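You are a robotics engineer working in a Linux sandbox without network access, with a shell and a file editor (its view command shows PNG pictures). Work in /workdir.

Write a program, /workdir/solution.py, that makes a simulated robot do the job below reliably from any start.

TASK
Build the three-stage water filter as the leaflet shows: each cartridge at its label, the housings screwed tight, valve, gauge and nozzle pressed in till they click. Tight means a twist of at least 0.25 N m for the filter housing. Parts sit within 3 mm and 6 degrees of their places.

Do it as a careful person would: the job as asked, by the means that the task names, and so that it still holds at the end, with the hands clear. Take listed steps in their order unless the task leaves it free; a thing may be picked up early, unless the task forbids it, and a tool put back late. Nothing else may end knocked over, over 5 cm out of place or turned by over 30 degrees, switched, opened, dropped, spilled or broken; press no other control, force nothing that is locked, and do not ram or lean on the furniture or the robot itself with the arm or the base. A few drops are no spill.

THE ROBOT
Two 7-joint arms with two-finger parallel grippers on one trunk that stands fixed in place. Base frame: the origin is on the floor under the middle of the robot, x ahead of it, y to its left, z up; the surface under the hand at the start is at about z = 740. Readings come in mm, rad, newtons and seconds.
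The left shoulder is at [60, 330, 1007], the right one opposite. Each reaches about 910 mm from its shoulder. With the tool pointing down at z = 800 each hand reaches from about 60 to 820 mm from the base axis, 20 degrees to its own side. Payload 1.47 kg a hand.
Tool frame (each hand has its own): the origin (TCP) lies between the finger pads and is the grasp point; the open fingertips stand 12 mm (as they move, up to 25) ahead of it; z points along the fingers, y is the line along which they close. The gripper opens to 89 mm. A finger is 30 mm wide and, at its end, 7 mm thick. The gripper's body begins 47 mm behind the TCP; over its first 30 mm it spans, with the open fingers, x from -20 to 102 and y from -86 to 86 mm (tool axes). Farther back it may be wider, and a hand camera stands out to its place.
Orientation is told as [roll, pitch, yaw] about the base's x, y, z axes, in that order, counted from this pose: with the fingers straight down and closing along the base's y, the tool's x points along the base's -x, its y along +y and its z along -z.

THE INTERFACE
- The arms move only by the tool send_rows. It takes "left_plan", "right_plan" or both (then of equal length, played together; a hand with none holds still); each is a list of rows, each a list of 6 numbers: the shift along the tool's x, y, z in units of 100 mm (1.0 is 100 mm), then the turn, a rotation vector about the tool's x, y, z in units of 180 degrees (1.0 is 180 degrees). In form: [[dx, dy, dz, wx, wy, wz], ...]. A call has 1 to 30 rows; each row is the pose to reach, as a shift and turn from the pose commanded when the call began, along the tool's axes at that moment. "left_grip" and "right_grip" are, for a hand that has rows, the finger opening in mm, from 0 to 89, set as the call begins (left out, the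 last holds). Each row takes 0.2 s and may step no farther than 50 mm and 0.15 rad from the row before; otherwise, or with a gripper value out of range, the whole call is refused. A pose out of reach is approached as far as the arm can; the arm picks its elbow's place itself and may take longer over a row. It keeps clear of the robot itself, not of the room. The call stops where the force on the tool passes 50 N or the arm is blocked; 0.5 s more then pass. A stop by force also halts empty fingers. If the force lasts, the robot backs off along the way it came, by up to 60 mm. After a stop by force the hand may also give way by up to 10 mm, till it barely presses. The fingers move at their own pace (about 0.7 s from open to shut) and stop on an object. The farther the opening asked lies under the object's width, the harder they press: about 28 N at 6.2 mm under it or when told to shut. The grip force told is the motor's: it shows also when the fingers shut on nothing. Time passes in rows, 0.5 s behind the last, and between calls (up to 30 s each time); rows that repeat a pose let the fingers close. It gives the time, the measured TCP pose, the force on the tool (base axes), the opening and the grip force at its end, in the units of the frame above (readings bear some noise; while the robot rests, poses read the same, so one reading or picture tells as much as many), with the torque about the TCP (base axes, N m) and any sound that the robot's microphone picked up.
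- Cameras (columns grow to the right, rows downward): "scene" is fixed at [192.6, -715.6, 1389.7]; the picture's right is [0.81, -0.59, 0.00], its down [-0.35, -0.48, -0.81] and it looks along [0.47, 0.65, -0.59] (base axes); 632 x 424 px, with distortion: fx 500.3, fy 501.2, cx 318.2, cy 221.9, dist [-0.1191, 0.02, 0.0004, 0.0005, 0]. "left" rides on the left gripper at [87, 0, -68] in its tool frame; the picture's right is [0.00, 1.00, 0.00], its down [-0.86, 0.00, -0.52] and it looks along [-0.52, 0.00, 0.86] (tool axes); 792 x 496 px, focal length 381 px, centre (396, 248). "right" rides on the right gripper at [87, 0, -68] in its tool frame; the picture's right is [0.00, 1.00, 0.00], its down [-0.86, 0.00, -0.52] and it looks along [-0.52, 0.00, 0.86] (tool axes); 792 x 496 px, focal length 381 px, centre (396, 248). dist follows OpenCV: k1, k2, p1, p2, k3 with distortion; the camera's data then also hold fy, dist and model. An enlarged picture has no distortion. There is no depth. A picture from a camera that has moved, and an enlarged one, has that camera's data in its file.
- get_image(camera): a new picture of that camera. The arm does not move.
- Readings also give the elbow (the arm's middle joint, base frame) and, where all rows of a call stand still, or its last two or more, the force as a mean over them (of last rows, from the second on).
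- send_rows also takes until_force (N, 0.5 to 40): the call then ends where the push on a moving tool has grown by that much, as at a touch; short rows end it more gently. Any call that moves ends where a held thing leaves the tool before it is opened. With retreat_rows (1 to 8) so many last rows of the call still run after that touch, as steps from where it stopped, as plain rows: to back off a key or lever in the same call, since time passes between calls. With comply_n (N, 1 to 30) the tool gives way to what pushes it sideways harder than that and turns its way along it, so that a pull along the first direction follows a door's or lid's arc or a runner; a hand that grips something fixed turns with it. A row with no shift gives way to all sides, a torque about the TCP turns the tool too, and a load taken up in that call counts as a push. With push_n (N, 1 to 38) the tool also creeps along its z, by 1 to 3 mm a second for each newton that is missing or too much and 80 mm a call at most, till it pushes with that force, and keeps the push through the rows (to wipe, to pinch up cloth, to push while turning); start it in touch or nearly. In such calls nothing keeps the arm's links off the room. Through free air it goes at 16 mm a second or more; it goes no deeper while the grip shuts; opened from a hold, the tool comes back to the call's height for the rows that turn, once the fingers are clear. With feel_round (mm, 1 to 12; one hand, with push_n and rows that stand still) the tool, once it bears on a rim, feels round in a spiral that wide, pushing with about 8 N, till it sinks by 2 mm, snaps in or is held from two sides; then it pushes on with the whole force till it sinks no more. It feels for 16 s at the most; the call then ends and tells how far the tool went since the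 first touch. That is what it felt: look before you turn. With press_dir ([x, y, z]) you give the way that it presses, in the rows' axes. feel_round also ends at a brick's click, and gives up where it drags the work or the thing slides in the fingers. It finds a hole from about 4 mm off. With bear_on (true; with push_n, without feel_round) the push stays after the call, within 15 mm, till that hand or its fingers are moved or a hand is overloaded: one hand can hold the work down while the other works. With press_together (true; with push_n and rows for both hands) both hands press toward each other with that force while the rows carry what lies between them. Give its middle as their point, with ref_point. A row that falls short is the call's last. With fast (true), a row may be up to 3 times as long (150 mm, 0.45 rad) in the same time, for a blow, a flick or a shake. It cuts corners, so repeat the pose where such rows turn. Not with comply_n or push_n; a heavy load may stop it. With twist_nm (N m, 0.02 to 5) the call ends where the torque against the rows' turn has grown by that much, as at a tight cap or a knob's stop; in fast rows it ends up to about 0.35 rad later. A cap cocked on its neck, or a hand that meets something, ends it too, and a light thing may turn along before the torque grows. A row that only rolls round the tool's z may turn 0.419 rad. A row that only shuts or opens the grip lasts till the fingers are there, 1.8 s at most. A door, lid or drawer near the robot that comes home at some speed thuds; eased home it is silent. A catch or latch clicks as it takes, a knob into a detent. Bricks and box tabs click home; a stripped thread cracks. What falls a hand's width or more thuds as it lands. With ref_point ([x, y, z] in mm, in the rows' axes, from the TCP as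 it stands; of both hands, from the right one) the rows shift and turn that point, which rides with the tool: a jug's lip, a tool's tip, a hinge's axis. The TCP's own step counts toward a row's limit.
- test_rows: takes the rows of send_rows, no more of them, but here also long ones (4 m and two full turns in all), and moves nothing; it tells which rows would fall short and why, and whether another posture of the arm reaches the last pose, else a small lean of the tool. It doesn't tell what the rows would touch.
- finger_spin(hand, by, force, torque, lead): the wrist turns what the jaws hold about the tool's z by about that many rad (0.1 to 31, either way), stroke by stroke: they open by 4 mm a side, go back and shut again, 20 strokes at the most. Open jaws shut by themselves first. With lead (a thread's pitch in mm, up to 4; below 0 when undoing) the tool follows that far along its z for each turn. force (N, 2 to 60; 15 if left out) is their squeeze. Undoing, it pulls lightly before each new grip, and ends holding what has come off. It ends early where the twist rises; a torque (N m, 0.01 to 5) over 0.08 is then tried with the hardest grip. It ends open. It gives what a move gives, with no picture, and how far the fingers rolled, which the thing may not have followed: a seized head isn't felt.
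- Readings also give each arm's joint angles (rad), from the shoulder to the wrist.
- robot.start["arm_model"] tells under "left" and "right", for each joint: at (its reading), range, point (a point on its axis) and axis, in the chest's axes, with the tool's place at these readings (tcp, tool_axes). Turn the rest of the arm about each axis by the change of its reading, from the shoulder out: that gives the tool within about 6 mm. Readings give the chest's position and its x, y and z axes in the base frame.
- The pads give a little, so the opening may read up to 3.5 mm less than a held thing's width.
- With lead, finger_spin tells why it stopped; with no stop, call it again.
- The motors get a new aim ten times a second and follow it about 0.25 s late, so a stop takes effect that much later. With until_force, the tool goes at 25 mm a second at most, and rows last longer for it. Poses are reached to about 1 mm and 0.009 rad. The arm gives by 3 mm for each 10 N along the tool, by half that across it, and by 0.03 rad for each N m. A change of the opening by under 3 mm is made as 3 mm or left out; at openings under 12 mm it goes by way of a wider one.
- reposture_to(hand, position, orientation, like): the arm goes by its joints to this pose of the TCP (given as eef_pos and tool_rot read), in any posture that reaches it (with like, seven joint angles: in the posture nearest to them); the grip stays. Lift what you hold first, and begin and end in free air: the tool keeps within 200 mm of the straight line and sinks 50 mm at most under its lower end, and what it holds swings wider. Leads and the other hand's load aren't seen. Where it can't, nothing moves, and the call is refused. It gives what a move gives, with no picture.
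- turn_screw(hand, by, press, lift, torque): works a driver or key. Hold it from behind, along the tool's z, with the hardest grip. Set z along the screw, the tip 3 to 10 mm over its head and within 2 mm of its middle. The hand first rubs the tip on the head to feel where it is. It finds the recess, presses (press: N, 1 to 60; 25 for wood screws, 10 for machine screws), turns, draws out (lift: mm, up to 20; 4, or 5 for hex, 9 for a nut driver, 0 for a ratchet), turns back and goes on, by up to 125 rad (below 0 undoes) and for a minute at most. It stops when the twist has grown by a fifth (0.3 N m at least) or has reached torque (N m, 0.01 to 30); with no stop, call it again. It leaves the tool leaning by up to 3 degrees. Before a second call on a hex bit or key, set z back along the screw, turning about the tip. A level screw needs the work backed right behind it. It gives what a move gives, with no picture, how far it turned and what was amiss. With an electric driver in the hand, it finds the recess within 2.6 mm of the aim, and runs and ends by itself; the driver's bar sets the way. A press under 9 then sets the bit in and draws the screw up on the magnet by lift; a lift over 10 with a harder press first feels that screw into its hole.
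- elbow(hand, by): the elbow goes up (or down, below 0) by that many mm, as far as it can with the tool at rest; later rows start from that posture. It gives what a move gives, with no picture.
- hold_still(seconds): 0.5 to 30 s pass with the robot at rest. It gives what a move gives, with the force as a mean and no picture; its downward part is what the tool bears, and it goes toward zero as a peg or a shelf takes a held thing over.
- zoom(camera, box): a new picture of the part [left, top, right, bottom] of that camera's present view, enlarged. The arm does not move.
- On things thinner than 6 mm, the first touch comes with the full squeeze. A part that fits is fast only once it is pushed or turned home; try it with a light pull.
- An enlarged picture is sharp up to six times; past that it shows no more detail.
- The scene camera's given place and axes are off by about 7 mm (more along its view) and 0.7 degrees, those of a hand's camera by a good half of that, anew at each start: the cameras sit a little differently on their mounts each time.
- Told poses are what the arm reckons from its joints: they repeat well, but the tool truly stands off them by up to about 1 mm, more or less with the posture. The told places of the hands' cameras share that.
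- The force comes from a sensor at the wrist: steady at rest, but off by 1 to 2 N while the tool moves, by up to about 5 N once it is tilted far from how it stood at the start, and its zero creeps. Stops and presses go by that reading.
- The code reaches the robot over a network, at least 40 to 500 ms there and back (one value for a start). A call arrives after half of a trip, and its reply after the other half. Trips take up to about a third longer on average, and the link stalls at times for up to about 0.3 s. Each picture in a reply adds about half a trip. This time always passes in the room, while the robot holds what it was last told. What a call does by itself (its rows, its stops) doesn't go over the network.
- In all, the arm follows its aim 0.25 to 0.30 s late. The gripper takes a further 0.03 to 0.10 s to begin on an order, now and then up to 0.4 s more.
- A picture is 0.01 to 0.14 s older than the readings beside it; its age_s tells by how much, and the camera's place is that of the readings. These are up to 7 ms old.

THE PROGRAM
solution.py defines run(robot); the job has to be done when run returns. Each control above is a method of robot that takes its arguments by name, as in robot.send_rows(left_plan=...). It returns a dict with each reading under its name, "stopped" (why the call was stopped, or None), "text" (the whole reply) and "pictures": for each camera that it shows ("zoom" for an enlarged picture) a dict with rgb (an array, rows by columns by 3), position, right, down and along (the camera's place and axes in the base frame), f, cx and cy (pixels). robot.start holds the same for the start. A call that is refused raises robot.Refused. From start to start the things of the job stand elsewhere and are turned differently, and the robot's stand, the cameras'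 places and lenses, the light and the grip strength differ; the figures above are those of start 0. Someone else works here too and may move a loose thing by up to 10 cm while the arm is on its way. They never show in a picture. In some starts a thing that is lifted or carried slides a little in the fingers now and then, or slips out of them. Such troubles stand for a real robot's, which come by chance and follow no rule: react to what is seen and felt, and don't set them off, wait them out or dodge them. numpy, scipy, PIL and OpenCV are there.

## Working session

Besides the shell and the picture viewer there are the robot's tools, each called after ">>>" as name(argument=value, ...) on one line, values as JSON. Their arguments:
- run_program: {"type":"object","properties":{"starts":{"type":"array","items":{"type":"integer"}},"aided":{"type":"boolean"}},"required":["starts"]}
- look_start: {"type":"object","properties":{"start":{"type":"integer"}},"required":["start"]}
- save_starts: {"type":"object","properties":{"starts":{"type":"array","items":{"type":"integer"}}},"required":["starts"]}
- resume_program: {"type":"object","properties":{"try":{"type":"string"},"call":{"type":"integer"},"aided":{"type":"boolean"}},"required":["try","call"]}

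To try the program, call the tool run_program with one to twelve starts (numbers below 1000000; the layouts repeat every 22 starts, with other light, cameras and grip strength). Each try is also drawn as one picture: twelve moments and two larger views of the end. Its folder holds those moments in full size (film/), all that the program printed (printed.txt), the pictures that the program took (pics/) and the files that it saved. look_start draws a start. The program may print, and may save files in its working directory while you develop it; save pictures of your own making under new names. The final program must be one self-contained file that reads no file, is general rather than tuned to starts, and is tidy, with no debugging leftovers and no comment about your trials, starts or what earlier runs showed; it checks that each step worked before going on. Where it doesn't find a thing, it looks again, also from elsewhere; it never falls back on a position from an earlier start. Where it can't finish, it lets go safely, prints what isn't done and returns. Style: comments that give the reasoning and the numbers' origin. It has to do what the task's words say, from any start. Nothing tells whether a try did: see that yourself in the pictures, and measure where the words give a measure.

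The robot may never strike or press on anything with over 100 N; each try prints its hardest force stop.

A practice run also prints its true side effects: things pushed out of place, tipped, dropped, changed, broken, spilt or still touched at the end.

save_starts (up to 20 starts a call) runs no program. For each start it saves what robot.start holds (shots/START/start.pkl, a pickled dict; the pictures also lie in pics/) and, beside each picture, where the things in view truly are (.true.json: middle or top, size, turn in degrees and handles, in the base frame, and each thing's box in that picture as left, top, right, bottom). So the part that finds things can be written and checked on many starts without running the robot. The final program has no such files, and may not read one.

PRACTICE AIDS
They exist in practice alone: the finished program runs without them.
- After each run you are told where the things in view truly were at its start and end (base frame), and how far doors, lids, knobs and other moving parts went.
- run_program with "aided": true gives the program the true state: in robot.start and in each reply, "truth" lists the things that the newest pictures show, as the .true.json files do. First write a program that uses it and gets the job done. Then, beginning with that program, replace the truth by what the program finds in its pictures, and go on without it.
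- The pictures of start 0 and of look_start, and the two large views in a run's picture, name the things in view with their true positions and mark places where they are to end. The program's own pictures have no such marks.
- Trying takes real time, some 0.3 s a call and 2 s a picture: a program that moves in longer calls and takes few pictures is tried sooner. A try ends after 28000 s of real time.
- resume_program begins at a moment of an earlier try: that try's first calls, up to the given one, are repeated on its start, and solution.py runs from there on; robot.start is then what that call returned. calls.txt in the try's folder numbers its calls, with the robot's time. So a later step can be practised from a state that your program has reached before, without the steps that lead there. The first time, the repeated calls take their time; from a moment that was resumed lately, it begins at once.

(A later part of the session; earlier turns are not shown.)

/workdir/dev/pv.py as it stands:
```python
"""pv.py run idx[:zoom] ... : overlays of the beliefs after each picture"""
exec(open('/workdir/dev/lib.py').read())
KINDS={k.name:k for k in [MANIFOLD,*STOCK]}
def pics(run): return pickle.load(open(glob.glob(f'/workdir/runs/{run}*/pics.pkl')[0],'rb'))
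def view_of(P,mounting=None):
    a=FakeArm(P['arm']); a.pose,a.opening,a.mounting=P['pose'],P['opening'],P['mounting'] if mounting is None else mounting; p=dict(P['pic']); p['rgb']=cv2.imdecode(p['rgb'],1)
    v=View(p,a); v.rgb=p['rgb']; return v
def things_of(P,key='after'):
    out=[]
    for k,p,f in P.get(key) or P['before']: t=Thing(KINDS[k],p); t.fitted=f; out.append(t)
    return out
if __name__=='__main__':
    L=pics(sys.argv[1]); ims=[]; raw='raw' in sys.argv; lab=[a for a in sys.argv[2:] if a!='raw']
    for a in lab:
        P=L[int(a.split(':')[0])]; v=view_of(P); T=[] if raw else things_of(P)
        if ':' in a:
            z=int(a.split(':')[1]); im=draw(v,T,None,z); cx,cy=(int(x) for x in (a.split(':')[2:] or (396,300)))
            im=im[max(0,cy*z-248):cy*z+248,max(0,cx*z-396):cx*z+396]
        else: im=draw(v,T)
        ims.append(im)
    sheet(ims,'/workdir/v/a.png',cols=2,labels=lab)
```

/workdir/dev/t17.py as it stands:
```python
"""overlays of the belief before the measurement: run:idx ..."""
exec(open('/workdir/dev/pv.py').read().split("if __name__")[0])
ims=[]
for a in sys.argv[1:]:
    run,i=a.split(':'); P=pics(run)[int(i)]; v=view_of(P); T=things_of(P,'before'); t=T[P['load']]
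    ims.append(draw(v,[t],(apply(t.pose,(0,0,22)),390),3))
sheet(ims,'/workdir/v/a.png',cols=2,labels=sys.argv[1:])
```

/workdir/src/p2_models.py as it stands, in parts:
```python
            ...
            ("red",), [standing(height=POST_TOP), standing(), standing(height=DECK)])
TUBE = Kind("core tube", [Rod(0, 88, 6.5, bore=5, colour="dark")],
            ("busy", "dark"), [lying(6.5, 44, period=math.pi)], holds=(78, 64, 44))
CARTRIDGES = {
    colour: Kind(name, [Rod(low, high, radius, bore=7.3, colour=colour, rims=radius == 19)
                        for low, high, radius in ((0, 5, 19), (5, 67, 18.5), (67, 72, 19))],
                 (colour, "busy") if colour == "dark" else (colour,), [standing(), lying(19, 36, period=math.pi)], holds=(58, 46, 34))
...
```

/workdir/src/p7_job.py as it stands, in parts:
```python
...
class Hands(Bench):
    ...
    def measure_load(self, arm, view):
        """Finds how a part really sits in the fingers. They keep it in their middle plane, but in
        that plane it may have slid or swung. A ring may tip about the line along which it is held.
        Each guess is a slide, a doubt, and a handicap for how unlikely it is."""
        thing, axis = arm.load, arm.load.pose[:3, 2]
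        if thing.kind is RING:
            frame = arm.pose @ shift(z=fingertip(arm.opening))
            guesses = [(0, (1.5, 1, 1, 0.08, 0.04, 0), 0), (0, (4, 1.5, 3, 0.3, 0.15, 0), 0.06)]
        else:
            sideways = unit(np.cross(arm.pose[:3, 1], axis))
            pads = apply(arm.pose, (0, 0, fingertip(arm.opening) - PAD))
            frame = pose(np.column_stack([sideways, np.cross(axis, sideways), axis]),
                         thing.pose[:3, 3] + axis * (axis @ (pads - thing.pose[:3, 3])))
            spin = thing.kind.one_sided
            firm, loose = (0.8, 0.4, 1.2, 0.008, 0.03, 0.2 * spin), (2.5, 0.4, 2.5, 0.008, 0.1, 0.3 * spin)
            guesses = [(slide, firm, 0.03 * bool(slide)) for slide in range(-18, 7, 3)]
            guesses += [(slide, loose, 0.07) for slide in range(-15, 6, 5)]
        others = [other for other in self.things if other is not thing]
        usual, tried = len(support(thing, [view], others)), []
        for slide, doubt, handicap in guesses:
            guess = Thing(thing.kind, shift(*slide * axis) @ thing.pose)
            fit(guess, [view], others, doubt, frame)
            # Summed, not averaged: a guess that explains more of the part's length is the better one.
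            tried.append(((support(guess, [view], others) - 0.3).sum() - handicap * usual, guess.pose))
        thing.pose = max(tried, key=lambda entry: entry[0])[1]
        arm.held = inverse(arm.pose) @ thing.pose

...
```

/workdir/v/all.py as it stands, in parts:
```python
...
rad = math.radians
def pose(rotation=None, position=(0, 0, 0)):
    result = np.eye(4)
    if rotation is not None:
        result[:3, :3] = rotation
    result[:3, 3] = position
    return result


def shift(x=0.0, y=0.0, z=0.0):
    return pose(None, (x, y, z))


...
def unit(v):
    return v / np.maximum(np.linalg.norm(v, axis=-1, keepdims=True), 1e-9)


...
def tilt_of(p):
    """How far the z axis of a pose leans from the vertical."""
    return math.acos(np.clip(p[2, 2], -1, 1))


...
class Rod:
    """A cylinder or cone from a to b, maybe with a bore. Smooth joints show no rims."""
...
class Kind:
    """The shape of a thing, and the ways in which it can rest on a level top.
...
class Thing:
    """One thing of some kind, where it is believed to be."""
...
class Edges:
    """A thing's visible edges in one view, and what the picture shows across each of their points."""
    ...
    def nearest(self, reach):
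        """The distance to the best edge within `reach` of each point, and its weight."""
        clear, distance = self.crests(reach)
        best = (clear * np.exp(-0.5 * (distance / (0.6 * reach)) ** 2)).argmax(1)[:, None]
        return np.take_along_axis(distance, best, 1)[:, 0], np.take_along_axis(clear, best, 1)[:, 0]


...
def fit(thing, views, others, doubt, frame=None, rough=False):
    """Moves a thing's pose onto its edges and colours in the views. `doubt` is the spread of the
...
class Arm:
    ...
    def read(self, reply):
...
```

View /workdir/v/a.png

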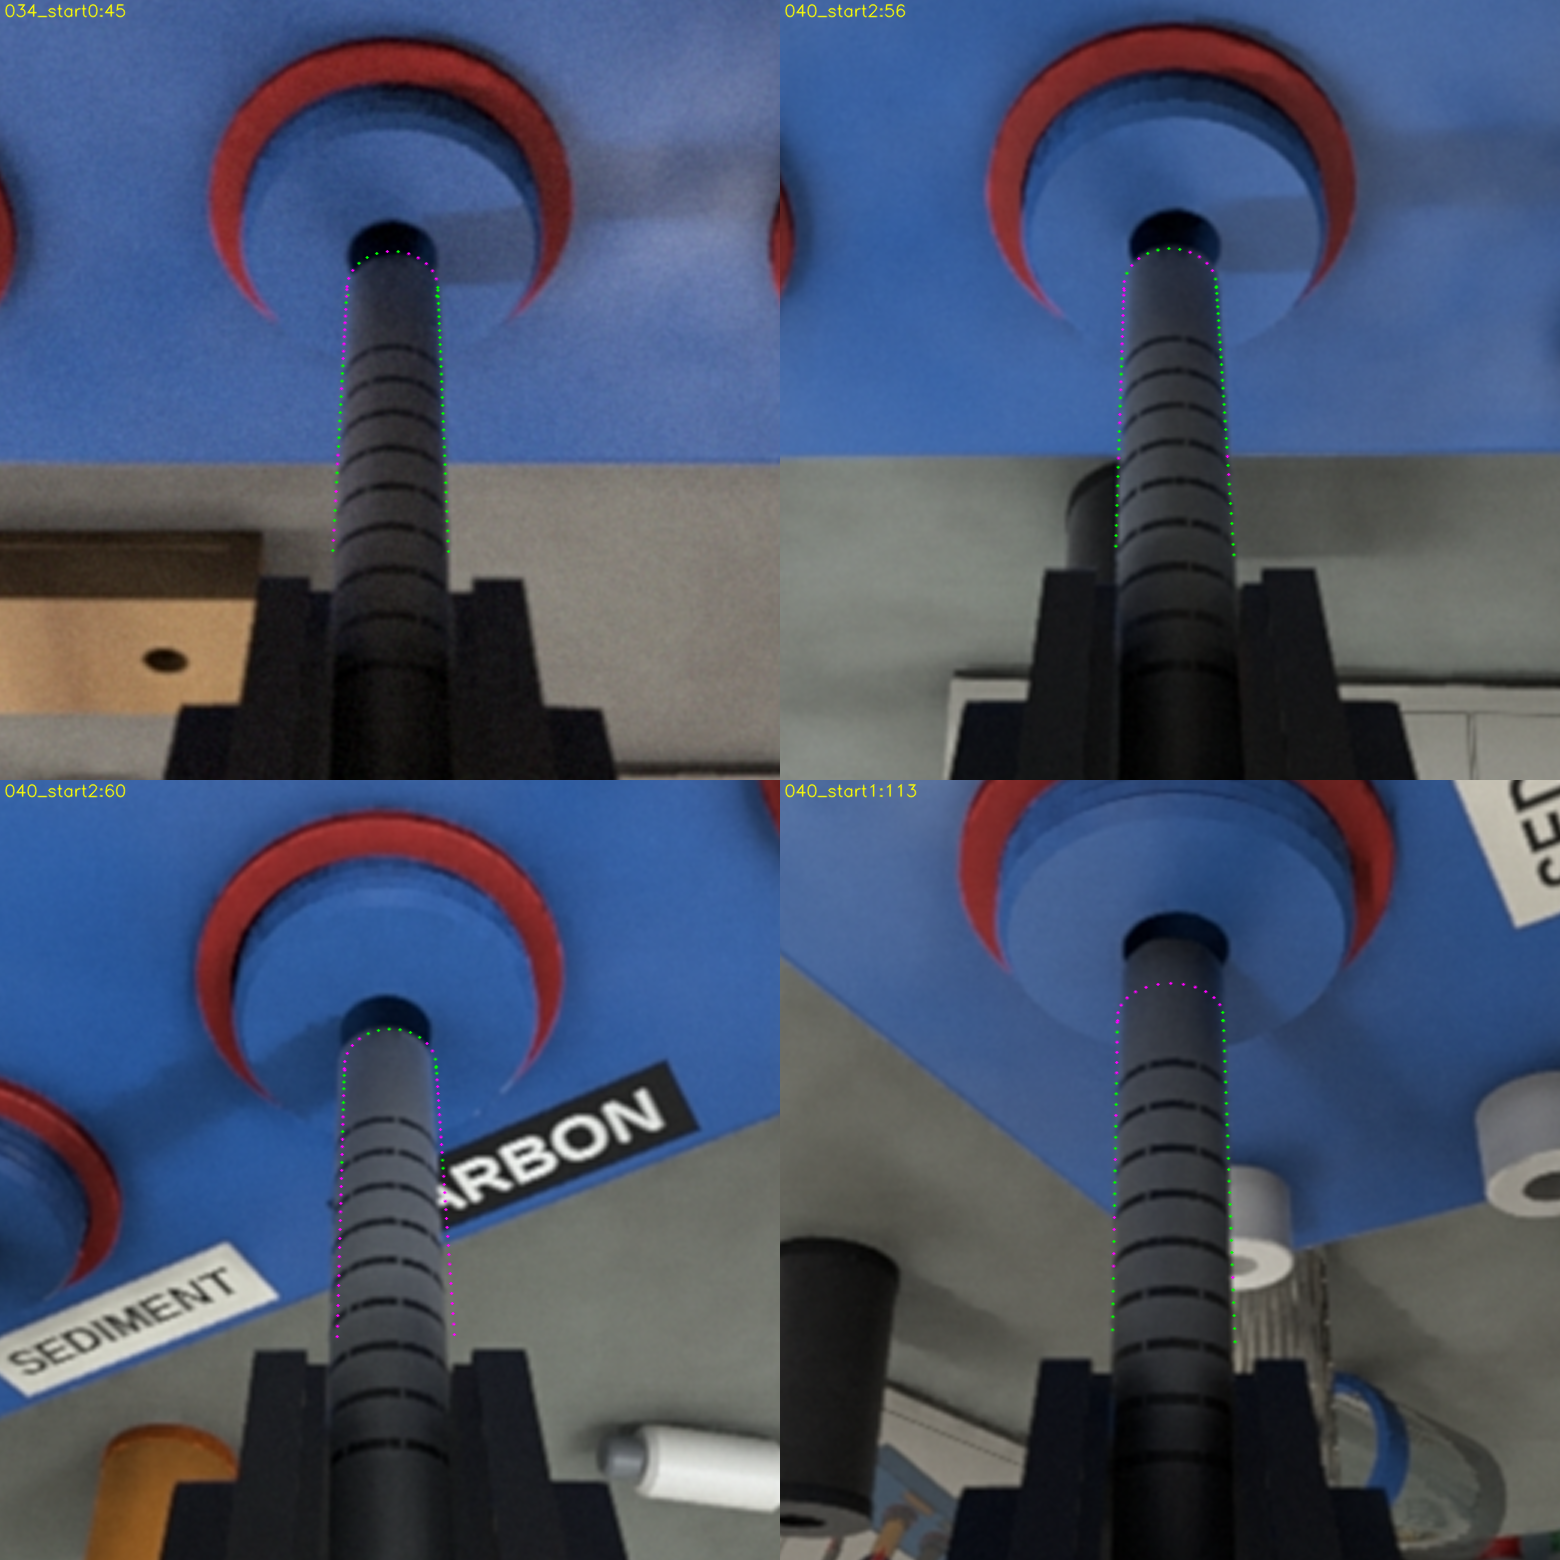

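```bash
cd /workdir && KIND=cartridge OMP_NUM_THREADS=1 python3 dev/t16.py 034_start0 040_start2; python3 dev/t17.py 040_start2:71 040_start2:73 034_start0:70 034_start0:71
```

```text
034_start0:52 sediment  true tilt 3 belief err [-0.04  0.14 -0.17] | 0.8 +0.3 +0 | 0.7 +0.4 +0 | 0.9 +0.3 +0 | 0.8 +0.3 +0 | 0.8 +0.4 +0
034_start0:53 sediment  true tilt 0 belief err [0.95 0.9  1.44] | 0.6 -0.0 +0 | 0.6 -0.1 +0 | 0.6 -0.1 +0 | 0.7 -0.2 +0 | 0.6 +0.0 +0
034_start0:66 carbon ca true tilt 0 belief err [ 0.12 -0.32  0.03] | 0.5 -0.1 +0 | 0.6 -0.2 +0 | 0.6 -0.2 +0 | 0.7 -0.2 +0 | 0.5 -0.1 +0
034_start0:67 carbon ca true tilt 0 belief err [-0.18 -0.03  0.35] | 0.5 +0.6 +1 | 0.4 +0.7 +1 | 0.5 +0.6 +1 | 0.6 +0.5 +1 | 0.6 +0.6 +1
034_start0:70 resin car true tilt 0 belief err [0.73 0.35 0.12] |*3.5 -1.4 +4 | 0.9 +0.2 +0 |*3.5 -1.4 +4 |*3.5 -1.4 +4 |*0.8 -0.4 +3
034_start0:71 resin car true tilt 4 belief err [ 2.06 -2.96 -1.04] |*3.5 -0.8 -4 |*3.4 -0.8 -4 |*3.4 -0.8 -4 |*3.4 -0.8 -4 |*3.4 -0.8 -4
040_start2:67 sediment  true tilt 0 belief err [0.75 0.31 0.01] | 1.2 +0.1 +0 | 1.2 +0.0 +0 | 1.2 +0.0 +0 | 1.2 +0.0 +0 | 1.2 +0.1 +0
040_start2:68 sediment  true tilt 0 belief err [1.09 0.76 1.16] | 1.1 +0.8 +0 | 1.1 +0.9 +0 | 1.1 +0.8 +0 | 1.1 +0.8 +0 | 1.1 +0.9 +0
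040_start2:71 carbon ca true tilt 0 belief err [-0.44  0.12 -0.24] |*2.8 -1.7 +4 |*2.8 -1.7 +4 |*2.8 -1.7 +4 |*2.8 -1.7 +4 | 0.8 +0.2 +0
040_start2:72 carbon ca true tilt 0 belief err [ 1.22 -1.27  1.93] | 1.3 -0.2 +1 | 1.3 -0.2 +1 | 1.3 -0.2 +1 |*3.8 +3.3 +5 | 1.2 -0.2 +1
040_start2:73 carbon ca true tilt 4 belief err [-0.46  3.16 -3.  ] |*2.8 -1.5 -4 |*2.8 -1.5 -4 |*2.8 -1.5 -4 | 2.0 -0.4 +1 | 1.1 +0.1 +0
040_start2:76 resin car true tilt 0 belief err [-0.36  0.44  0.02] | 0.8 -0.4 +0 | 0.8 -0.5 +1 | 0.8 -0.5 +1 | 0.7 -0.5 +1 | 0.8 -0.3 +0
040_start2:77 resin car true tilt 0 belief err [ 0.23 -0.02 -1.2 ] | 0.1 -0.5 +0 | 0.2 -0.3 +0 | 0.2 -0.6 +0 | 0.2 -0.6 +0 | 0.2 -0.6 +0
{'sediment cartridge': '0/20', 'carbon cartridge': '8/25', 'resin cartridge': '9/20'}
```

View /workdir/v/a.png

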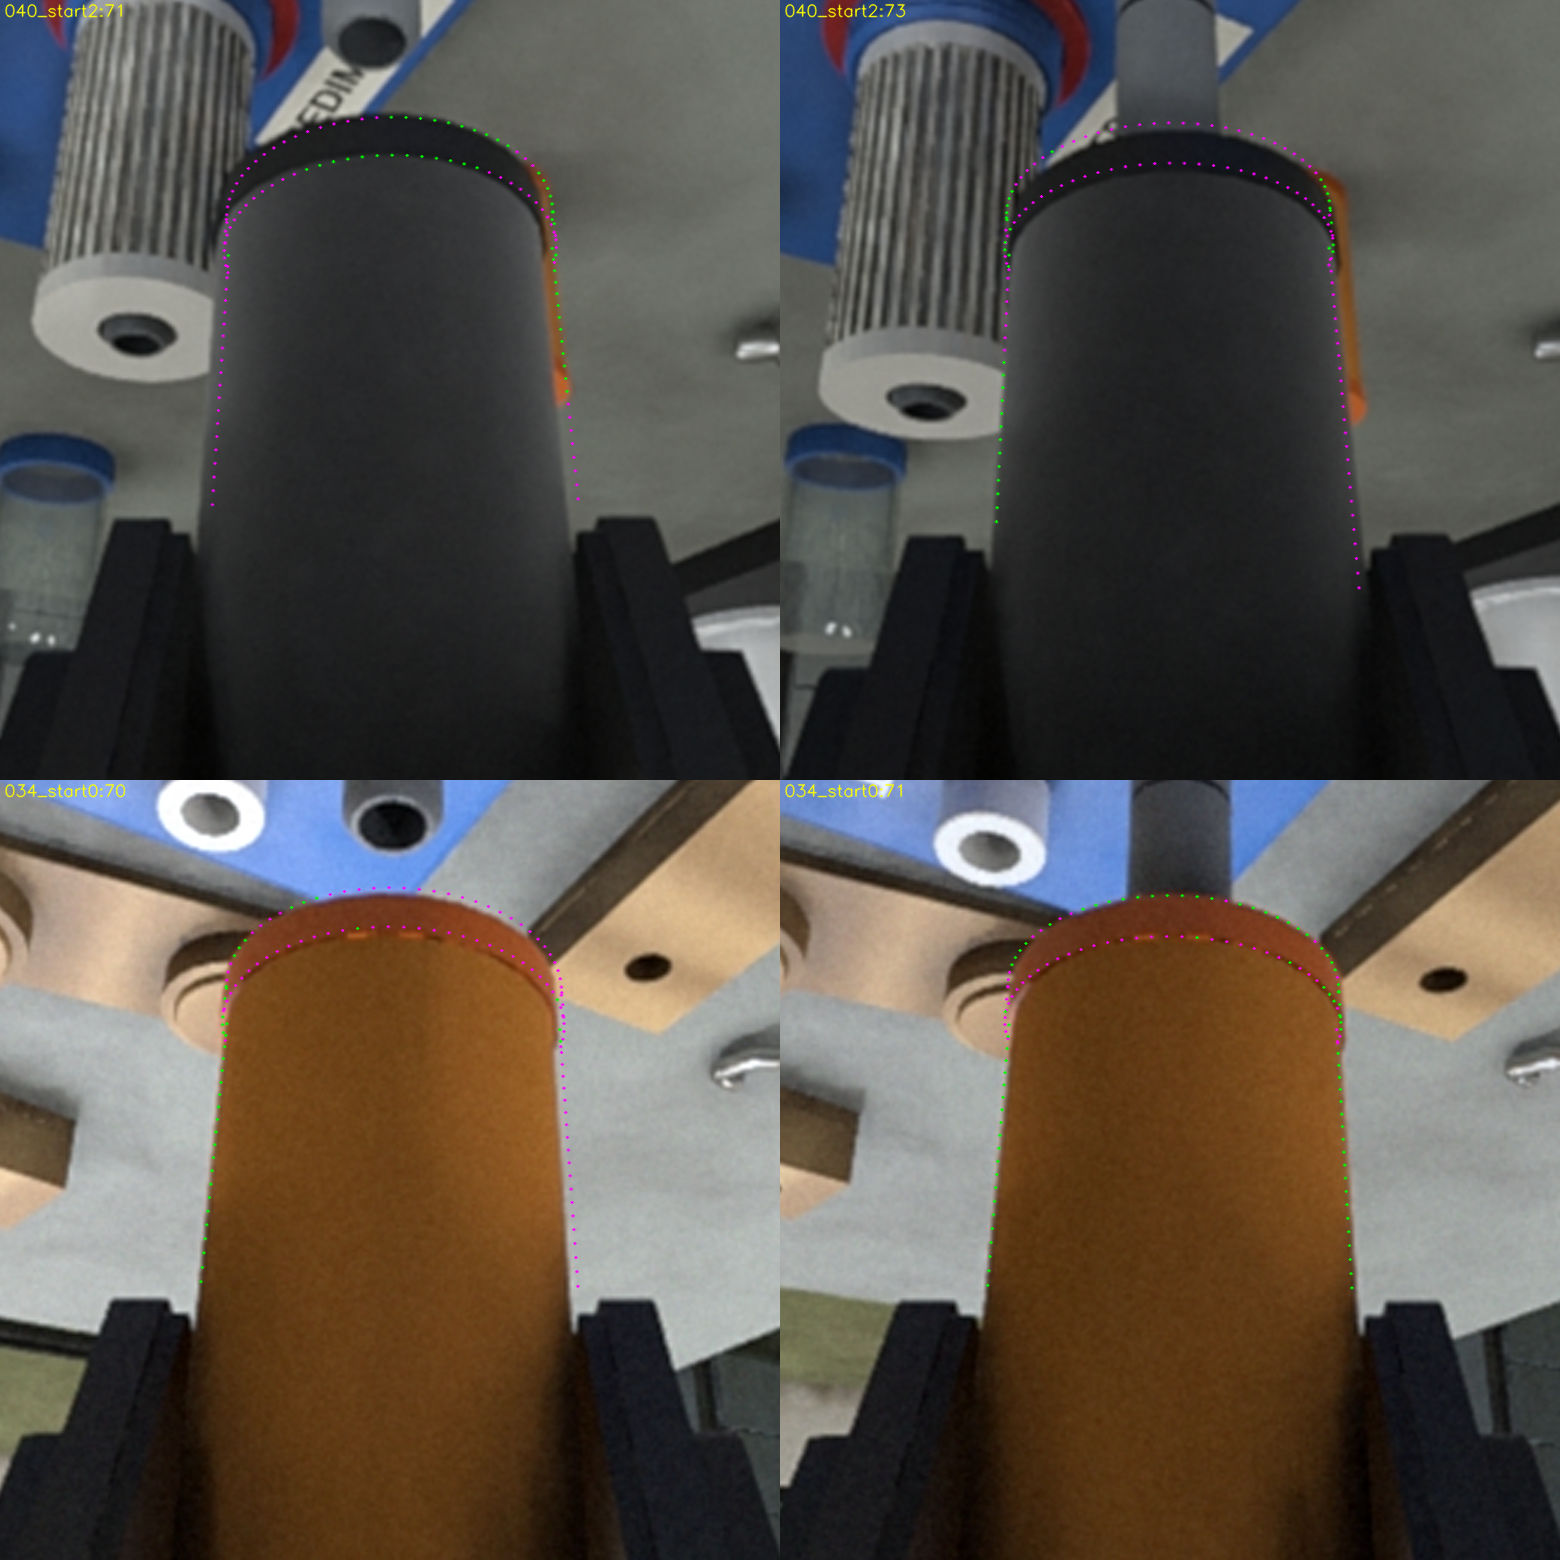

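```bash
cd /workdir && sed -i 's/firm, loose = (0.8, 0.4, 1.2, 0.008, 0.03, 0.2 \* spin), (2.5, 0.4, 2.5, 0.008, 0.1, 0.3 \* spin)/firm, loose = (0.8, 0.6, 1.2, 0.008, 0.02, 0.2 * spin), (2.5, 0.6, 2.5, 0.008, 0.1, 0.3 * spin)/; s/guesses += \[(slide, loose, 0.07)/guesses += [(slide, loose, 0.14)/' src/p7_job.py && OMP_NUM_THREADS=1 python3 dev/t16.py 034_start0 040_start2 038_start0 040_start1
```

```text
034_start0:40 core tube true tilt 0 belief err [-0.55  0.5  -0.61] | 0.8 -1.1 +1 | 0.9 -1.2 +1 | 0.9 -1.2 +1 |*0.3 +2.0 +3 |*3.9 -12.1 +7
034_start0:41 core tube true tilt 1 belief err [ 0.65  1.11 -0.92] | 1.5 -0.4 -1 | 1.6 +0.1 -1 | 1.6 +0.1 -1 |*0.9 -0.6 +4 |*5.0 -12.2 +6
034_start0:44 core tube true tilt 0 belief err [-1.92  0.11  0.4 ] | 0.3 +0.7 +2 | 0.4 +0.7 +2 | 0.4 +0.7 +2 | 1.5 -0.4 +1 |*4.7 -13.9 +9
034_start0:45 core tube true tilt 2 belief err [-1.56  0.04  0.19] |*0.2 -11.4 -1 |*0.3 -10.7 -1 | 0.6 +0.1 -2 |*3.6 +0.6 +3 |*2.5 -11.9 +6
034_start0:48 core tube true tilt 0 belief err [ 1.07 -0.57 -0.41] | 0.6 -0.1 +1 | 0.6 -0.3 +1 | 0.6 -0.3 +1 |*2.2 +7.7 +4 |*3.7 -11.6 +8
034_start0:49 core tube true tilt 2 belief err [ 0.05  0.3  -0.73] | 0.4 -0.4 -2 |*0.4 -8.0 -2 |*0.4 -8.0 -2 |*1.9 -0.6 +3 |*3.6 -12.2 +5
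034_start0:52 sediment  true tilt 3 belief err [-0.04  0.14 -0.17] | 0.9 +0.3 -0 | 0.9 +0.2 -0 | 0.9 +0.2 -0 | 0.8 +0.3 +0 | 0.8 +0.4 +0
034_start0:53 sediment  true tilt 0 belief err [0.95 0.9  1.44] | 0.6 -0.0 +0 | 0.6 -0.1 +0 | 0.6 -0.1 +0 | 0.6 +0.0 +0 | 0.6 +0.1 +0
034_start0:66 carbon ca true tilt 0 belief err [ 0.12 -0.32  0.03] | 0.5 -0.1 +0 | 0.6 -0.2 +0 | 0.6 -0.2 +0 | 0.7 -0.3 +0 | 0.5 -0.1 +0
034_start0:67 carbon ca true tilt 0 belief err [-0.18 -0.03  0.35] | 0.5 +0.6 +1 | 0.4 +0.7 +1 | 0.5 +0.6 +1 | 0.6 +0.6 +0 | 0.6 +0.6 +1
034_start0:70 resin car true tilt 0 belief err [0.73 0.35 0.12] |*3.5 -1.4 +4 | 0.9 +0.5 +1 |*3.5 -1.3 +4 |*3.5 -1.4 +4 |*0.8 -0.5 +3
034_start0:71 resin car true tilt 4 belief err [ 2.06 -2.96 -1.04] |*3.4 -0.8 -4 |*3.4 -0.8 -4 |*3.4 -0.8 -4 |*3.3 -0.7 -4 |*3.3 -0.8 -4
034_start0:74 filter ho true tilt 0 belief err [ 0.36 -0.26 -0.02] | 1.0 +1.2 +0 | 1.0 +2.2 +0 | 1.0 +1.4 +0 | 0.5 +2.0 +2 | 1.4 +1.8 +1
034_start0:75 filter ho true tilt 1 belief err [ 0.08 -0.66  0.63] | 0.7 +0.6 -1 | 0.9 +1.5 -1 | 0.9 +1.5 -1 | 0.2 +1.9 +1 | 0.9 +1.2 -1
034_start0:78 filter ho true tilt 0 belief err [0.12 0.76 1.68] | 0.5 +0.8 +0 | 0.7 +1.0 +0 | 0.8 +1.2 +0 | 0.7 +1.2 +1 | 0.5 +0.7 +0
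034_start0:79 filter ho true tilt 0 belief err [-0.12 -0.38 -0.25] | 1.0 +1.1 +0 | 1.2 +1.3 +0 | 1.3 +1.5 +0 | 1.2 +1.5 +0 | 1.2 +1.3 +0
034_start0:82 filter ho true tilt 0 belief err [-0.02 -0.08  0.11] | 0.4 +0.5 +0 | 0.5 +0.6 +0 | 0.5 +0.6 +0 | 0.5 +0.4 +1 | 0.5 +0.6 +0
034_start0:83 filter ho true tilt 0 belief err [ 0.36  0.76 -0.28] | 0.7 +0.5 +0 | 0.6 +0.6 +0 | 0.6 +0.6 +0 | 1.6 +0.3 +0 | 0.6 +0.6 +0
034_start0:86 inlet val true tilt 2 belief err [2.82 1.98 0.23] | 1.4 -0.1 -1 | 1.3 -0.1 -1 | 1.3 -0.1 -1 | 0.3 +0.2 +1 |*4.2 +0.6 +6
034_start0:87 inlet val true tilt 2 belief err [ 2.34  2.32 -0.47] | 1.9 -0.2 -1 | 1.8 -0.2 -1 | 1.8 -0.2 -1 | 0.5 +0.0 +0 |*1.3 +0.2 +3
034_start0:88 inlet val true tilt 0 belief err [-1.54 -0.81  0.13] | 1.1 +0.5 +0 | 1.1 +0.5 +0 | 1.1 +0.5 +0 |*1.4 +0.4 +4 |*0.4 +0.8 +3
040_start2:55 core tube true tilt 0 belief err [-2.73 -0.57 -0.5 ] | 1.1 +0.9 +2 | 1.6 +1.5 +2 | 1.2 +1.0 +2 | 0.8 +0.6 +2 |*3.0 -11.0 +9
040_start2:56 core tube true tilt 2 belief err [-0.64 -0.18  0.67] | 0.6 +0.2 -2 |*0.7 -8.4 -2 |*0.7 -8.4 -2 |*3.0 -0.0 +3 |*4.0 -14.6 +6
040_start2:59 core tube true tilt 0 belief err [ 1.52 -1.18 -0.11] | 0.5 +0.3 +2 |*1.8 +4.0 +0 | 0.3 -0.0 +1 |*2.3 +6.9 +3 |*1.0 -6.4 +7
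040_start2:60 core tube true tilt 2 belief err [-0.01 -0.85  0.49] | 0.4 +0.1 -2 | 1.0 +1.1 -2 | 1.0 +1.1 -2 |*2.2 -0.2 +3 |*2.2 -9.5 +4
040_start2:63 core tube true tilt 0 belief err [-0.29 -0.28  0.9 ] | 1.2 -1.3 +1 | 1.2 -1.1 +1 | 1.2 -1.1 +1 |*1.0 +5.5 +4 |*3.1 -9.5 +7
040_start2:64 core tube true tilt 1 belief err [0.79 0.7  4.89] | 2.4 +0.1 +1 | 2.2 -0.4 +1 | 2.2 -0.4 +1 | 1.8 -0.4 +2 |*3.1 -9.1 +6
040_start2:67 sediment  true tilt 0 belief err [0.75 0.31 0.01] | 1.3 +0.1 +0 | 1.2 +0.0 +0 | 1.2 +0.0 +0 | 1.3 -0.1 +0 | 1.3 +0.1 +0
040_start2:68 sediment  true tilt 0 belief err [1.09 0.76 1.16] | 1.1 +0.8 +0 | 1.1 +0.9 +0 | 1.1 +0.8 +0 | 1.1 +0.9 +0 | 1.1 +0.9 +0
040_start2:71 carbon ca true tilt 0 belief err [-0.44  0.12 -0.24] | 0.8 +0.1 +0 | 0.8 +0.1 +0 | 0.8 +0.1 +0 |*2.8 -1.7 +4 | 0.9 +0.2 +0
040_start2:72 carbon ca true tilt 0 belief err [ 1.22 -1.27  1.93] | 1.4 -0.2 +1 | 1.4 -0.2 +1 | 1.4 -0.2 +1 |*3.9 +3.3 +5 | 1.2 -0.2 +1
040_start2:73 carbon ca true tilt 4 belief err [-0.46  3.16 -3.  ] |*2.8 -1.5 -4 |*2.7 -1.5 -4 |*2.7 -1.5 -4 |*2.9 +3.5 -4 | 1.1 +0.1 +0
040_start2:76 resin car true tilt 0 belief err [-0.36  0.44  0.02] | 0.8 -0.4 +0 | 0.8 -0.4 +0 | 0.8 -0.4 +0 | 1.2 -1.1 +2 | 0.9 -0.3 +0
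040_start2:77 resin car true tilt 0 belief err [ 0.23 -0.02 -1.2 ] | 0.1 -0.5 +0 | 0.2 -0.3 +0 | 0.1 -0.6 +0 | 0.9 -1.1 +2 | 0.1 -0.6 +0
040_start2:80 filter ho true tilt 0 belief err [0.01 1.48 0.05] | 1.4 +0.5 +1 | 1.8 +1.4 +0 | 1.8 +1.4 +0 | 1.7 +1.5 +1 | 1.7 +1.1 +0
040_start2:81 filter ho true tilt 0 belief err [0.04 1.92 0.9 ] | 1.8 +1.0 +0 | 2.0 +1.6 +0 | 2.0 +1.6 +0 | 1.9 +1.7 +1 | 1.8 +1.0 +0
040_start2:84 filter ho true tilt 1 belief err [ 0.36 -0.73 -1.32] | 1.6 +0.1 -1 | 2.0 +0.5 -1 | 2.2 +0.9 -1 | 1.4 +1.5 +1 | 2.1 +0.5 -1
040_start2:85 filter ho true tilt 1 belief err [ 1.54 -1.77  0.58] | 2.7 +0.8 -1 | 3.0 +1.1 -1 | 3.0 +1.1 -1 | 2.8 +1.1 -0 | 3.0 +1.0 -1
040_start2:88 filter ho true tilt 0 belief err [ 0.02  0.13 -0.33] | 1.0 -0.9 +1 | 1.0 -0.9 +1 | 1.0 -0.9 +1 | 1.4 -0.9 +1 | 1.1 -0.5 +0
040_start2:89 filter ho true tilt 0 belief err [-0.6   0.52  1.2 ] | 0.9 +0.0 +0 | 0.9 +0.0 +0 | 0.9 +0.0 +0 | 0.9 +0.0 +0 | 0.9 +0.0 +0
040_start2:92 inlet val true tilt 0 belief err [ 0.7  -0.34  0.58] | 0.9 +0.3 +0 | 0.9 +0.3 +0 | 0.9 +0.3 +0 | 0.9 +0.2 +0 | 0.9 +0.4 +1
040_start2:93 inlet val true tilt 1 belief err [ 0.88  0.13 -0.65] | 0.9 -0.4 -0 | 0.9 -0.4 -0 | 0.9 -0.4 -0 |*0.8 -0.6 +3 | 0.8 -0.5 -0
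040_start2:94 inlet val true tilt 0 belief err [ 1.21 -0.02  0.3 ] | 1.0 +0.4 +1 | 1.0 +0.5 +1 | 1.0 +0.5 +1 |*0.9 -0.3 +4 |*1.7 +0.5 +10
038_start0:1 inlet val true tilt 2 belief err [3.12 3.07 0.22] | 0.1 +0.6 +1 | 0.7 +0.6 +0 | 0.1 +0.6 +1 | 0.6 +0.6 -0 | 0.9 +0.6 +1
038_start0:2 inlet val true tilt 1 belief err [-0.68 -0.31 -0.46] | 0.7 -0.1 -1 | 1.1 -0.1 -1 | 1.0 -0.1 -1 | 0.2 -0.2 +3 | 0.6 +0.3 +2
038_start0:3 inlet val true tilt 2 belief err [-0.31 -0.72  0.17] | 0.3 +0.7 -0 | 0.6 +0.7 -0 | 0.6 +0.7 -1 | 0.5 +0.5 +1 | 0.4 +0.6 -1
038_start0:11 pressure  true tilt 0 belief err [-0.44 -0.3   0.36] | 0.8 -0.3 +1 | 0.8 -0.3 +1 | 0.8 -0.3 +1 | 0.6 -0.3 +1 | 1.0 -0.3 +1
038_start0:12 pressure  true tilt 1 belief err [-0.94  0.12  0.07] | 0.9 -0.5 -1 | 0.9 -0.5 -1 | 0.9 -0.5 -1 | 0.9 -0.5 -1 | 1.6 -0.5 -1
038_start0:13 pressure  true tilt 1 belief err [-0.54  0.09 -1.08] | 0.8 +0.1 -1 | 0.8 +0.1 -1 | 0.8 +0.1 -1 | 1.2 +0.1 -1 | 1.4 +0.1 -1
038_start0:21 outlet no true tilt 1 belief err [ 0.56 -0.53 -0.76] | 0.9 +0.3 -0 | 0.7 +0.3 -1 | 0.7 +0.3 -1 |*1.1 -0.4 +4 |*3.8 +0.2 +8
038_start0:22 outlet no true tilt 1 belief err [ 0.14  0.44 -0.35] | 0.8 -0.2 -1 | 0.7 -0.2 -1 | 0.7 -0.2 -1 |*0.8 -0.6 +3 | 2.9 -0.3 +2
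038_start0:23 outlet no true tilt 3 belief err [ 0.68  0.13 -0.8 ] | 0.7 +0.2 -2 | 1.2 +0.2 -2 | 1.9 -0.2 -2 | 0.9 -0.6 +1 |*3.2 +0.8 +7
040_start1:112 core tube true tilt 0 belief err [-0.38 -1.19 -0.49] | 3.0 -0.1 +1 | 2.7 -0.1 +2 | 2.9 -0.1 +1 | 3.1 -0.2 +1 |*4.4 -7.8 +10
040_start1:113 core tube true tilt 2 belief err [ 1.12  0.72 10.01] |*1.5 +10.7 -2 | 2.9 +0.1 -0 |*1.5 +10.7 -2 | 0.6 +2.5 +2 |*4.1 +2.1 +7
{'core tube': '32/70', 'sediment cartridge': '0/20', 'carbon cartridge': '6/25', 'resin cartridge': '9/20', 'filter housing': '0/60', 'inlet valve': '7/45', 'pressure gauge': '0/15', 'outlet nozzle': '4/15'}
```

```bash
cd /workdir && cat > dev/t19.py <<'E'
"""apparent radii: residuals of flanks with the belief set to the truth's height"""
exec(open('/workdir/dev/pv.py').read().split("if __name__")[0])
for run in sys.argv[1:]:
  for i,P in enumerate(pics(run)):
    if P['where'] not in('insert',) or not P['load'] or not P['truth']: continue
    T=things_of(P,'before'); t=T[P['load']]
    if 'cartr' not in t.kind.name and 'tube' not in t.kind.name: continue
    c=min([x for x in P['truth'] if x['name']==t.kind.name],key=lambda x:np.linalg.norm(np.array(x['centre'])-t.middle)); v=view_of(P)
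    if c['tilt']>1 or tilt_of(t.pose)>rad(1): continue
    t.pose=shift(*np.array(c['centre'])-t.middle)@t.pose
    out=f"{run}:{i} {t.kind.name[:8]}"
    k=t.kind
    for r in (np.arange(17.4,19.1,0.2) if 'cartr' in k.name else np.arange(5.9,6.8,0.1)):
        kk=Kind(k.name,[Rod(8,67,r,colour=k.solids[0].colour,rims=False)],k.telling,k.rests,k.holds); g=Thing(kk,t.pose)
        fit(g,[v],[],(0.01,0.7,0,0.01,0,0),pose(v.arm.pose[:3,:3],t.middle)) if 0 else None
        side=unit(np.cross(v.arm.pose[:3,1],t.pose[:3,2])); F=pose(np.column_stack([side,np.cross(t.pose[:3,2],side),t.pose[:3,2]]),t.middle)
        fit(g,[v],[],(0,0.7,0,0.01,0,0),F); d,w=Edges(g,v,[]).nearest(3)
        out+=f" {r:.1f}:{(w*np.exp(-d**2/0.5)).mean():.2f}"
    print(out)
E
OMP_NUM_THREADS=1 python3 dev/t19.py 034_start0 040_start2 040_start1
```

```text
034_start0:40 core tub 5.9:0.40 6.0:0.42 6.1:0.44 6.2:0.47 6.3:0.57 6.4:0.59 6.5:0.53 6.6:0.39 6.7:0.36
034_start0:41 core tub 5.9:0.34 6.0:0.40 6.1:0.45 6.2:0.50 6.3:0.51 6.4:0.49 6.5:0.38 6.6:0.28 6.7:0.28
034_start0:44 core tub 5.9:0.40 6.0:0.45 6.1:0.53 6.2:0.57 6.3:0.54 6.4:0.49 6.5:0.45 6.6:0.44 6.7:0.45
034_start0:48 core tub 5.9:0.06 6.0:0.14 6.1:0.21 6.2:0.30 6.3:0.36 6.4:0.41 6.5:0.40 6.6:0.33 6.7:0.27
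034_start0:53 sediment 17.4:0.86 17.6:0.40 17.8:0.76 18.0:0.47 18.2:0.51 18.4:0.40 18.6:0.63 18.8:0.53 19.0:0.43
034_start0:66 carbon c 17.4:0.37 17.6:0.41 17.8:0.47 18.0:0.41 18.2:0.73 18.4:0.63 18.6:0.31 18.8:0.56 19.0:0.77
034_start0:67 carbon c 17.4:0.43 17.6:0.46 17.8:0.54 18.0:0.53 18.2:0.69 18.4:0.58 18.6:0.49 18.8:0.51 19.0:0.65
034_start0:70 resin ca 17.4:0.44 17.6:0.46 17.8:0.31 18.0:0.63 18.2:0.89 18.4:0.38 18.6:0.44 18.8:0.47 19.0:0.46
040_start2:55 core tub 5.9:0.33 6.0:0.33 6.1:0.36 6.2:0.38 6.3:0.38 6.4:0.49 6.5:0.59 6.6:0.54 6.7:0.38
040_start2:59 core tub 5.9:0.20 6.0:0.20 6.1:0.23 6.2:0.26 6.3:0.34 6.4:0.39 6.5:0.42 6.6:0.38 6.7:0.29
040_start2:63 core tub 5.9:0.35 6.0:0.36 6.1:0.36 6.2:0.40 6.3:0.48 6.4:0.54 6.5:0.54 6.6:0.45 6.7:0.31
040_start2:64 core tub 5.9:0.24 6.0:0.20 6.1:0.26 6.2:0.32 6.3:0.40 6.4:0.46 6.5:0.46 6.6:0.37 6.7:0.28
040_start2:67 sediment 17.4:0.83 17.6:0.47 17.8:0.83 18.0:0.56 18.2:0.85 18.4:0.51 18.6:0.60 18.8:0.74 19.0:0.53
040_start2:68 sediment 17.4:0.81 17.6:0.48 17.8:0.79 18.0:0.48 18.2:0.73 18.4:0.74 18.6:0.48 18.8:0.79 19.0:0.45
040_start2:71 carbon c 17.4:0.38 17.6:0.39 17.8:0.40 18.0:0.41 18.2:0.46 18.4:0.60 18.6:0.34 18.8:0.23 19.0:0.36
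040_start2:72 carbon c 17.4:0.37 17.6:0.40 17.8:0.40 18.0:0.39 18.2:0.42 18.4:0.49 18.6:0.51 18.8:0.45 19.0:0.20
040_start2:76 resin ca 17.4:0.43 17.6:0.43 17.8:0.45 18.0:0.45 18.2:0.45 18.4:0.80 18.6:0.54 18.8:0.21 19.0:0.42
040_start2:77 resin ca 17.4:0.35 17.6:0.37 17.8:0.39 18.0:0.37 18.2:0.52 18.4:0.73 18.6:0.41 18.8:0.40 19.0:0.45
040_start1:112 core tub 5.9:0.38 6.0:0.46 6.1:0.56 6.2:0.61 6.3:0.54 6.4:0.40 6.5:0.29 6.6:0.27 6.7:0.30
```

```bash
cd /workdir && sed -i 's/(5, 67, 18.5)/(5, 67, 18.3)/; s/Rod(0, 88, 6.5, bore=5/Rod(0, 88, 6.4, bore=5/; s/lying(6.5, 44, period/lying(6.4, 44, period/' src/p2_models.py && (KIND=cartridge OMP_NUM_THREADS=1 python3 dev/t16.py 034_start0 040_start2 & KIND=tube OMP_NUM_THREADS=1 python3 dev/t16.py 034_start0 040_start2 040_start1 > /tmp/tube.txt; wait; cat /tmp/tube.txt)
```

```text
034_start0:52 sediment  true tilt 3 belief err [-0.04  0.14 -0.17] | 0.8 +0.3 -0 | 1.0 +0.3 -0 | 1.0 +0.3 -0 | 0.8 +0.3 +0 | 0.7 +0.4 +0
034_start0:53 sediment  true tilt 0 belief err [0.95 0.9  1.44] | 0.6 +0.0 +0 | 0.6 -0.0 +0 | 0.6 -0.0 +0 | 0.6 +0.1 +0 | 0.6 +0.1 +0
034_start0:66 carbon ca true tilt 0 belief err [ 0.12 -0.32  0.03] | 0.3 -0.0 +0 | 0.3 -0.1 +0 | 0.3 -0.1 +0 | 0.5 -0.2 +0 | 0.2 -0.0 +0
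034_start0:67 carbon ca true tilt 0 belief err [-0.18 -0.03  0.35] | 0.3 +0.7 +1 | 0.3 +0.7 +1 | 0.4 +0.6 +1 | 0.4 +0.6 +0 | 0.4 +0.7 +1
034_start0:70 resin car true tilt 0 belief err [0.73 0.35 0.12] | 0.7 +0.1 +1 | 0.8 +0.5 +1 |*3.4 -1.3 +4 |*3.4 -1.3 +4 |*0.4 -1.1 +6
034_start0:71 resin car true tilt 4 belief err [ 2.06 -2.96 -1.04] |*3.3 -0.8 -4 |*3.3 -0.8 -4 |*3.3 -0.8 -4 |*3.2 -0.8 -4 |*3.2 -0.8 -4
040_start2:67 sediment  true tilt 0 belief err [0.75 0.31 0.01] | 1.0 +0.0 +0 | 1.0 -0.0 +0 | 1.0 -0.0 +0 | 1.0 -0.2 +0 | 1.0 -0.0 +0
040_start2:68 sediment  true tilt 0 belief err [1.09 0.76 1.16] | 1.0 +0.8 +0 | 0.9 +0.9 +0 | 0.9 +0.9 +0 | 1.1 +0.7 +0 | 1.0 +0.8 +0
040_start2:71 carbon ca true tilt 0 belief err [-0.44  0.12 -0.24] | 0.8 +0.1 +0 | 0.8 +0.2 +0 | 0.8 +0.2 +0 |*2.7 -1.7 +4 | 0.9 +0.2 +0
040_start2:72 carbon ca true tilt 0 belief err [ 1.22 -1.27  1.93] | 1.4 -0.2 +1 | 1.4 -0.2 +1 | 1.4 -0.2 +1 |*3.9 +3.3 +5 | 1.3 -0.2 +1
040_start2:73 carbon ca true tilt 4 belief err [-0.46  3.16 -3.  ] |*2.7 -1.5 -4 |*2.7 -1.5 -4 |*2.7 -1.5 -4 |*3.4 -2.0 -2 | 1.2 +0.1 +0
040_start2:76 resin car true tilt 0 belief err [-0.36  0.44  0.02] | 0.9 -0.3 +0 | 0.9 -0.3 +0 | 0.9 -0.3 +0 | 0.9 -0.2 +0 | 1.0 -0.1 +0
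040_start2:77 resin car true tilt 0 belief err [ 0.23 -0.02 -1.2 ] | 0.1 -0.5 +0 | 0.3 -0.2 +0 | 0.1 -0.5 +0 | 0.1 -0.5 +0 | 0.1 -0.5 +0
{'sediment cartridge': '0/20', 'carbon cartridge': '6/25', 'resin cartridge': '8/20'}
034_start0:40 core tube true tilt 0 belief err [-0.55  0.5  -0.61] | 0.6 -0.8 +0 | 0.8 -1.2 +0 | 0.8 -1.2 +0 |*0.1 +2.0 +3 |*2.7 -9.5 +6
034_start0:41 core tube true tilt 1 belief err [ 0.65  1.11 -0.92] | 1.4 -0.4 -1 | 1.5 -0.5 -1 | 1.5 -0.5 -1 |*0.9 -0.6 +4 |*4.8 -12.1 +6
034_start0:44 core tube true tilt 0 belief err [-1.92  0.11  0.4 ] | 0.4 +0.6 +2 | 0.5 +0.7 +2 | 0.5 +0.7 +2 | 0.4 +0.3 +1 |*4.6 -13.9 +9
034_start0:45 core tube true tilt 2 belief err [-1.56  0.04  0.19] | 1.3 +0.7 -2 |*1.3 -8.1 -2 |*1.3 -8.1 -2 |*3.7 +0.6 +3 |*2.3 -11.8 +5
034_start0:48 core tube true tilt 0 belief err [ 1.07 -0.57 -0.41] | 0.6 -0.1 +1 | 0.6 -0.2 +1 | 0.6 -0.2 +1 |*2.3 +7.8 +4 |*3.6 -11.6 +8
034_start0:49 core tube true tilt 2 belief err [ 0.05  0.3  -0.73] | 0.5 -0.3 -2 |*1.1 -1.2 +4 |*1.2 -1.1 +4 |*2.0 -0.5 +3 |*3.5 -12.2 +5
040_start2:55 core tube true tilt 0 belief err [-2.73 -0.57 -0.5 ] | 1.6 +1.3 +2 | 1.0 +0.7 +2 | 1.0 +0.7 +2 | 0.9 +0.8 +2 |*1.8 -8.5 +9
040_start2:56 core tube true tilt 2 belief err [-0.64 -0.18  0.67] | 0.7 +0.3 -2 | 0.4 -0.2 -2 | 0.4 -0.2 -2 |*2.8 -0.1 +3 |*2.8 -12.0 +5
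040_start2:59 core tube true tilt 0 belief err [ 1.52 -1.18 -0.11] | 0.6 +0.3 +1 | 0.4 -0.0 +1 | 0.4 -0.0 +1 |*2.4 +6.9 +3 |*1.4 +0.3 +3
040_start2:60 core tube true tilt 2 belief err [-0.01 -0.85  0.49] | 0.6 +0.4 -2 | 0.6 +0.4 -2 | 0.6 +0.4 -2 |*2.3 -0.2 +3 | 3.1 +0.5 +2
040_start2:63 core tube true tilt 0 belief err [-0.29 -0.28  0.9 ] | 0.7 -0.5 +1 | 1.0 -0.9 +0 | 1.0 -0.9 +0 |*0.8 +5.1 +4 | 1.0 -1.2 +1
040_start2:64 core tube true tilt 1 belief err [0.79 0.7  4.89] | 0.5 -0.2 -0 | 0.6 -0.4 -0 | 0.6 -0.4 -0 | 1.9 -0.4 +2 |*3.0 -9.0 +6
040_start1:112 core tube true tilt 0 belief err [-0.38 -1.19 -0.49] | 1.1 +0.3 +2 | 1.1 +0.4 +2 | 1.1 +0.4 +2 | 2.9 -0.1 +1 |*4.3 -7.8 +10
040_start1:113 core tube true tilt 2 belief err [ 1.12  0.72 10.01] |*1.6 +13.0 -1 |*1.5 +2.9 -2 |*1.5 +12.9 -1 |*0.6 +2.5 +2 |*3.1 +10.3 +7
{'core tube': '29/70'}
```

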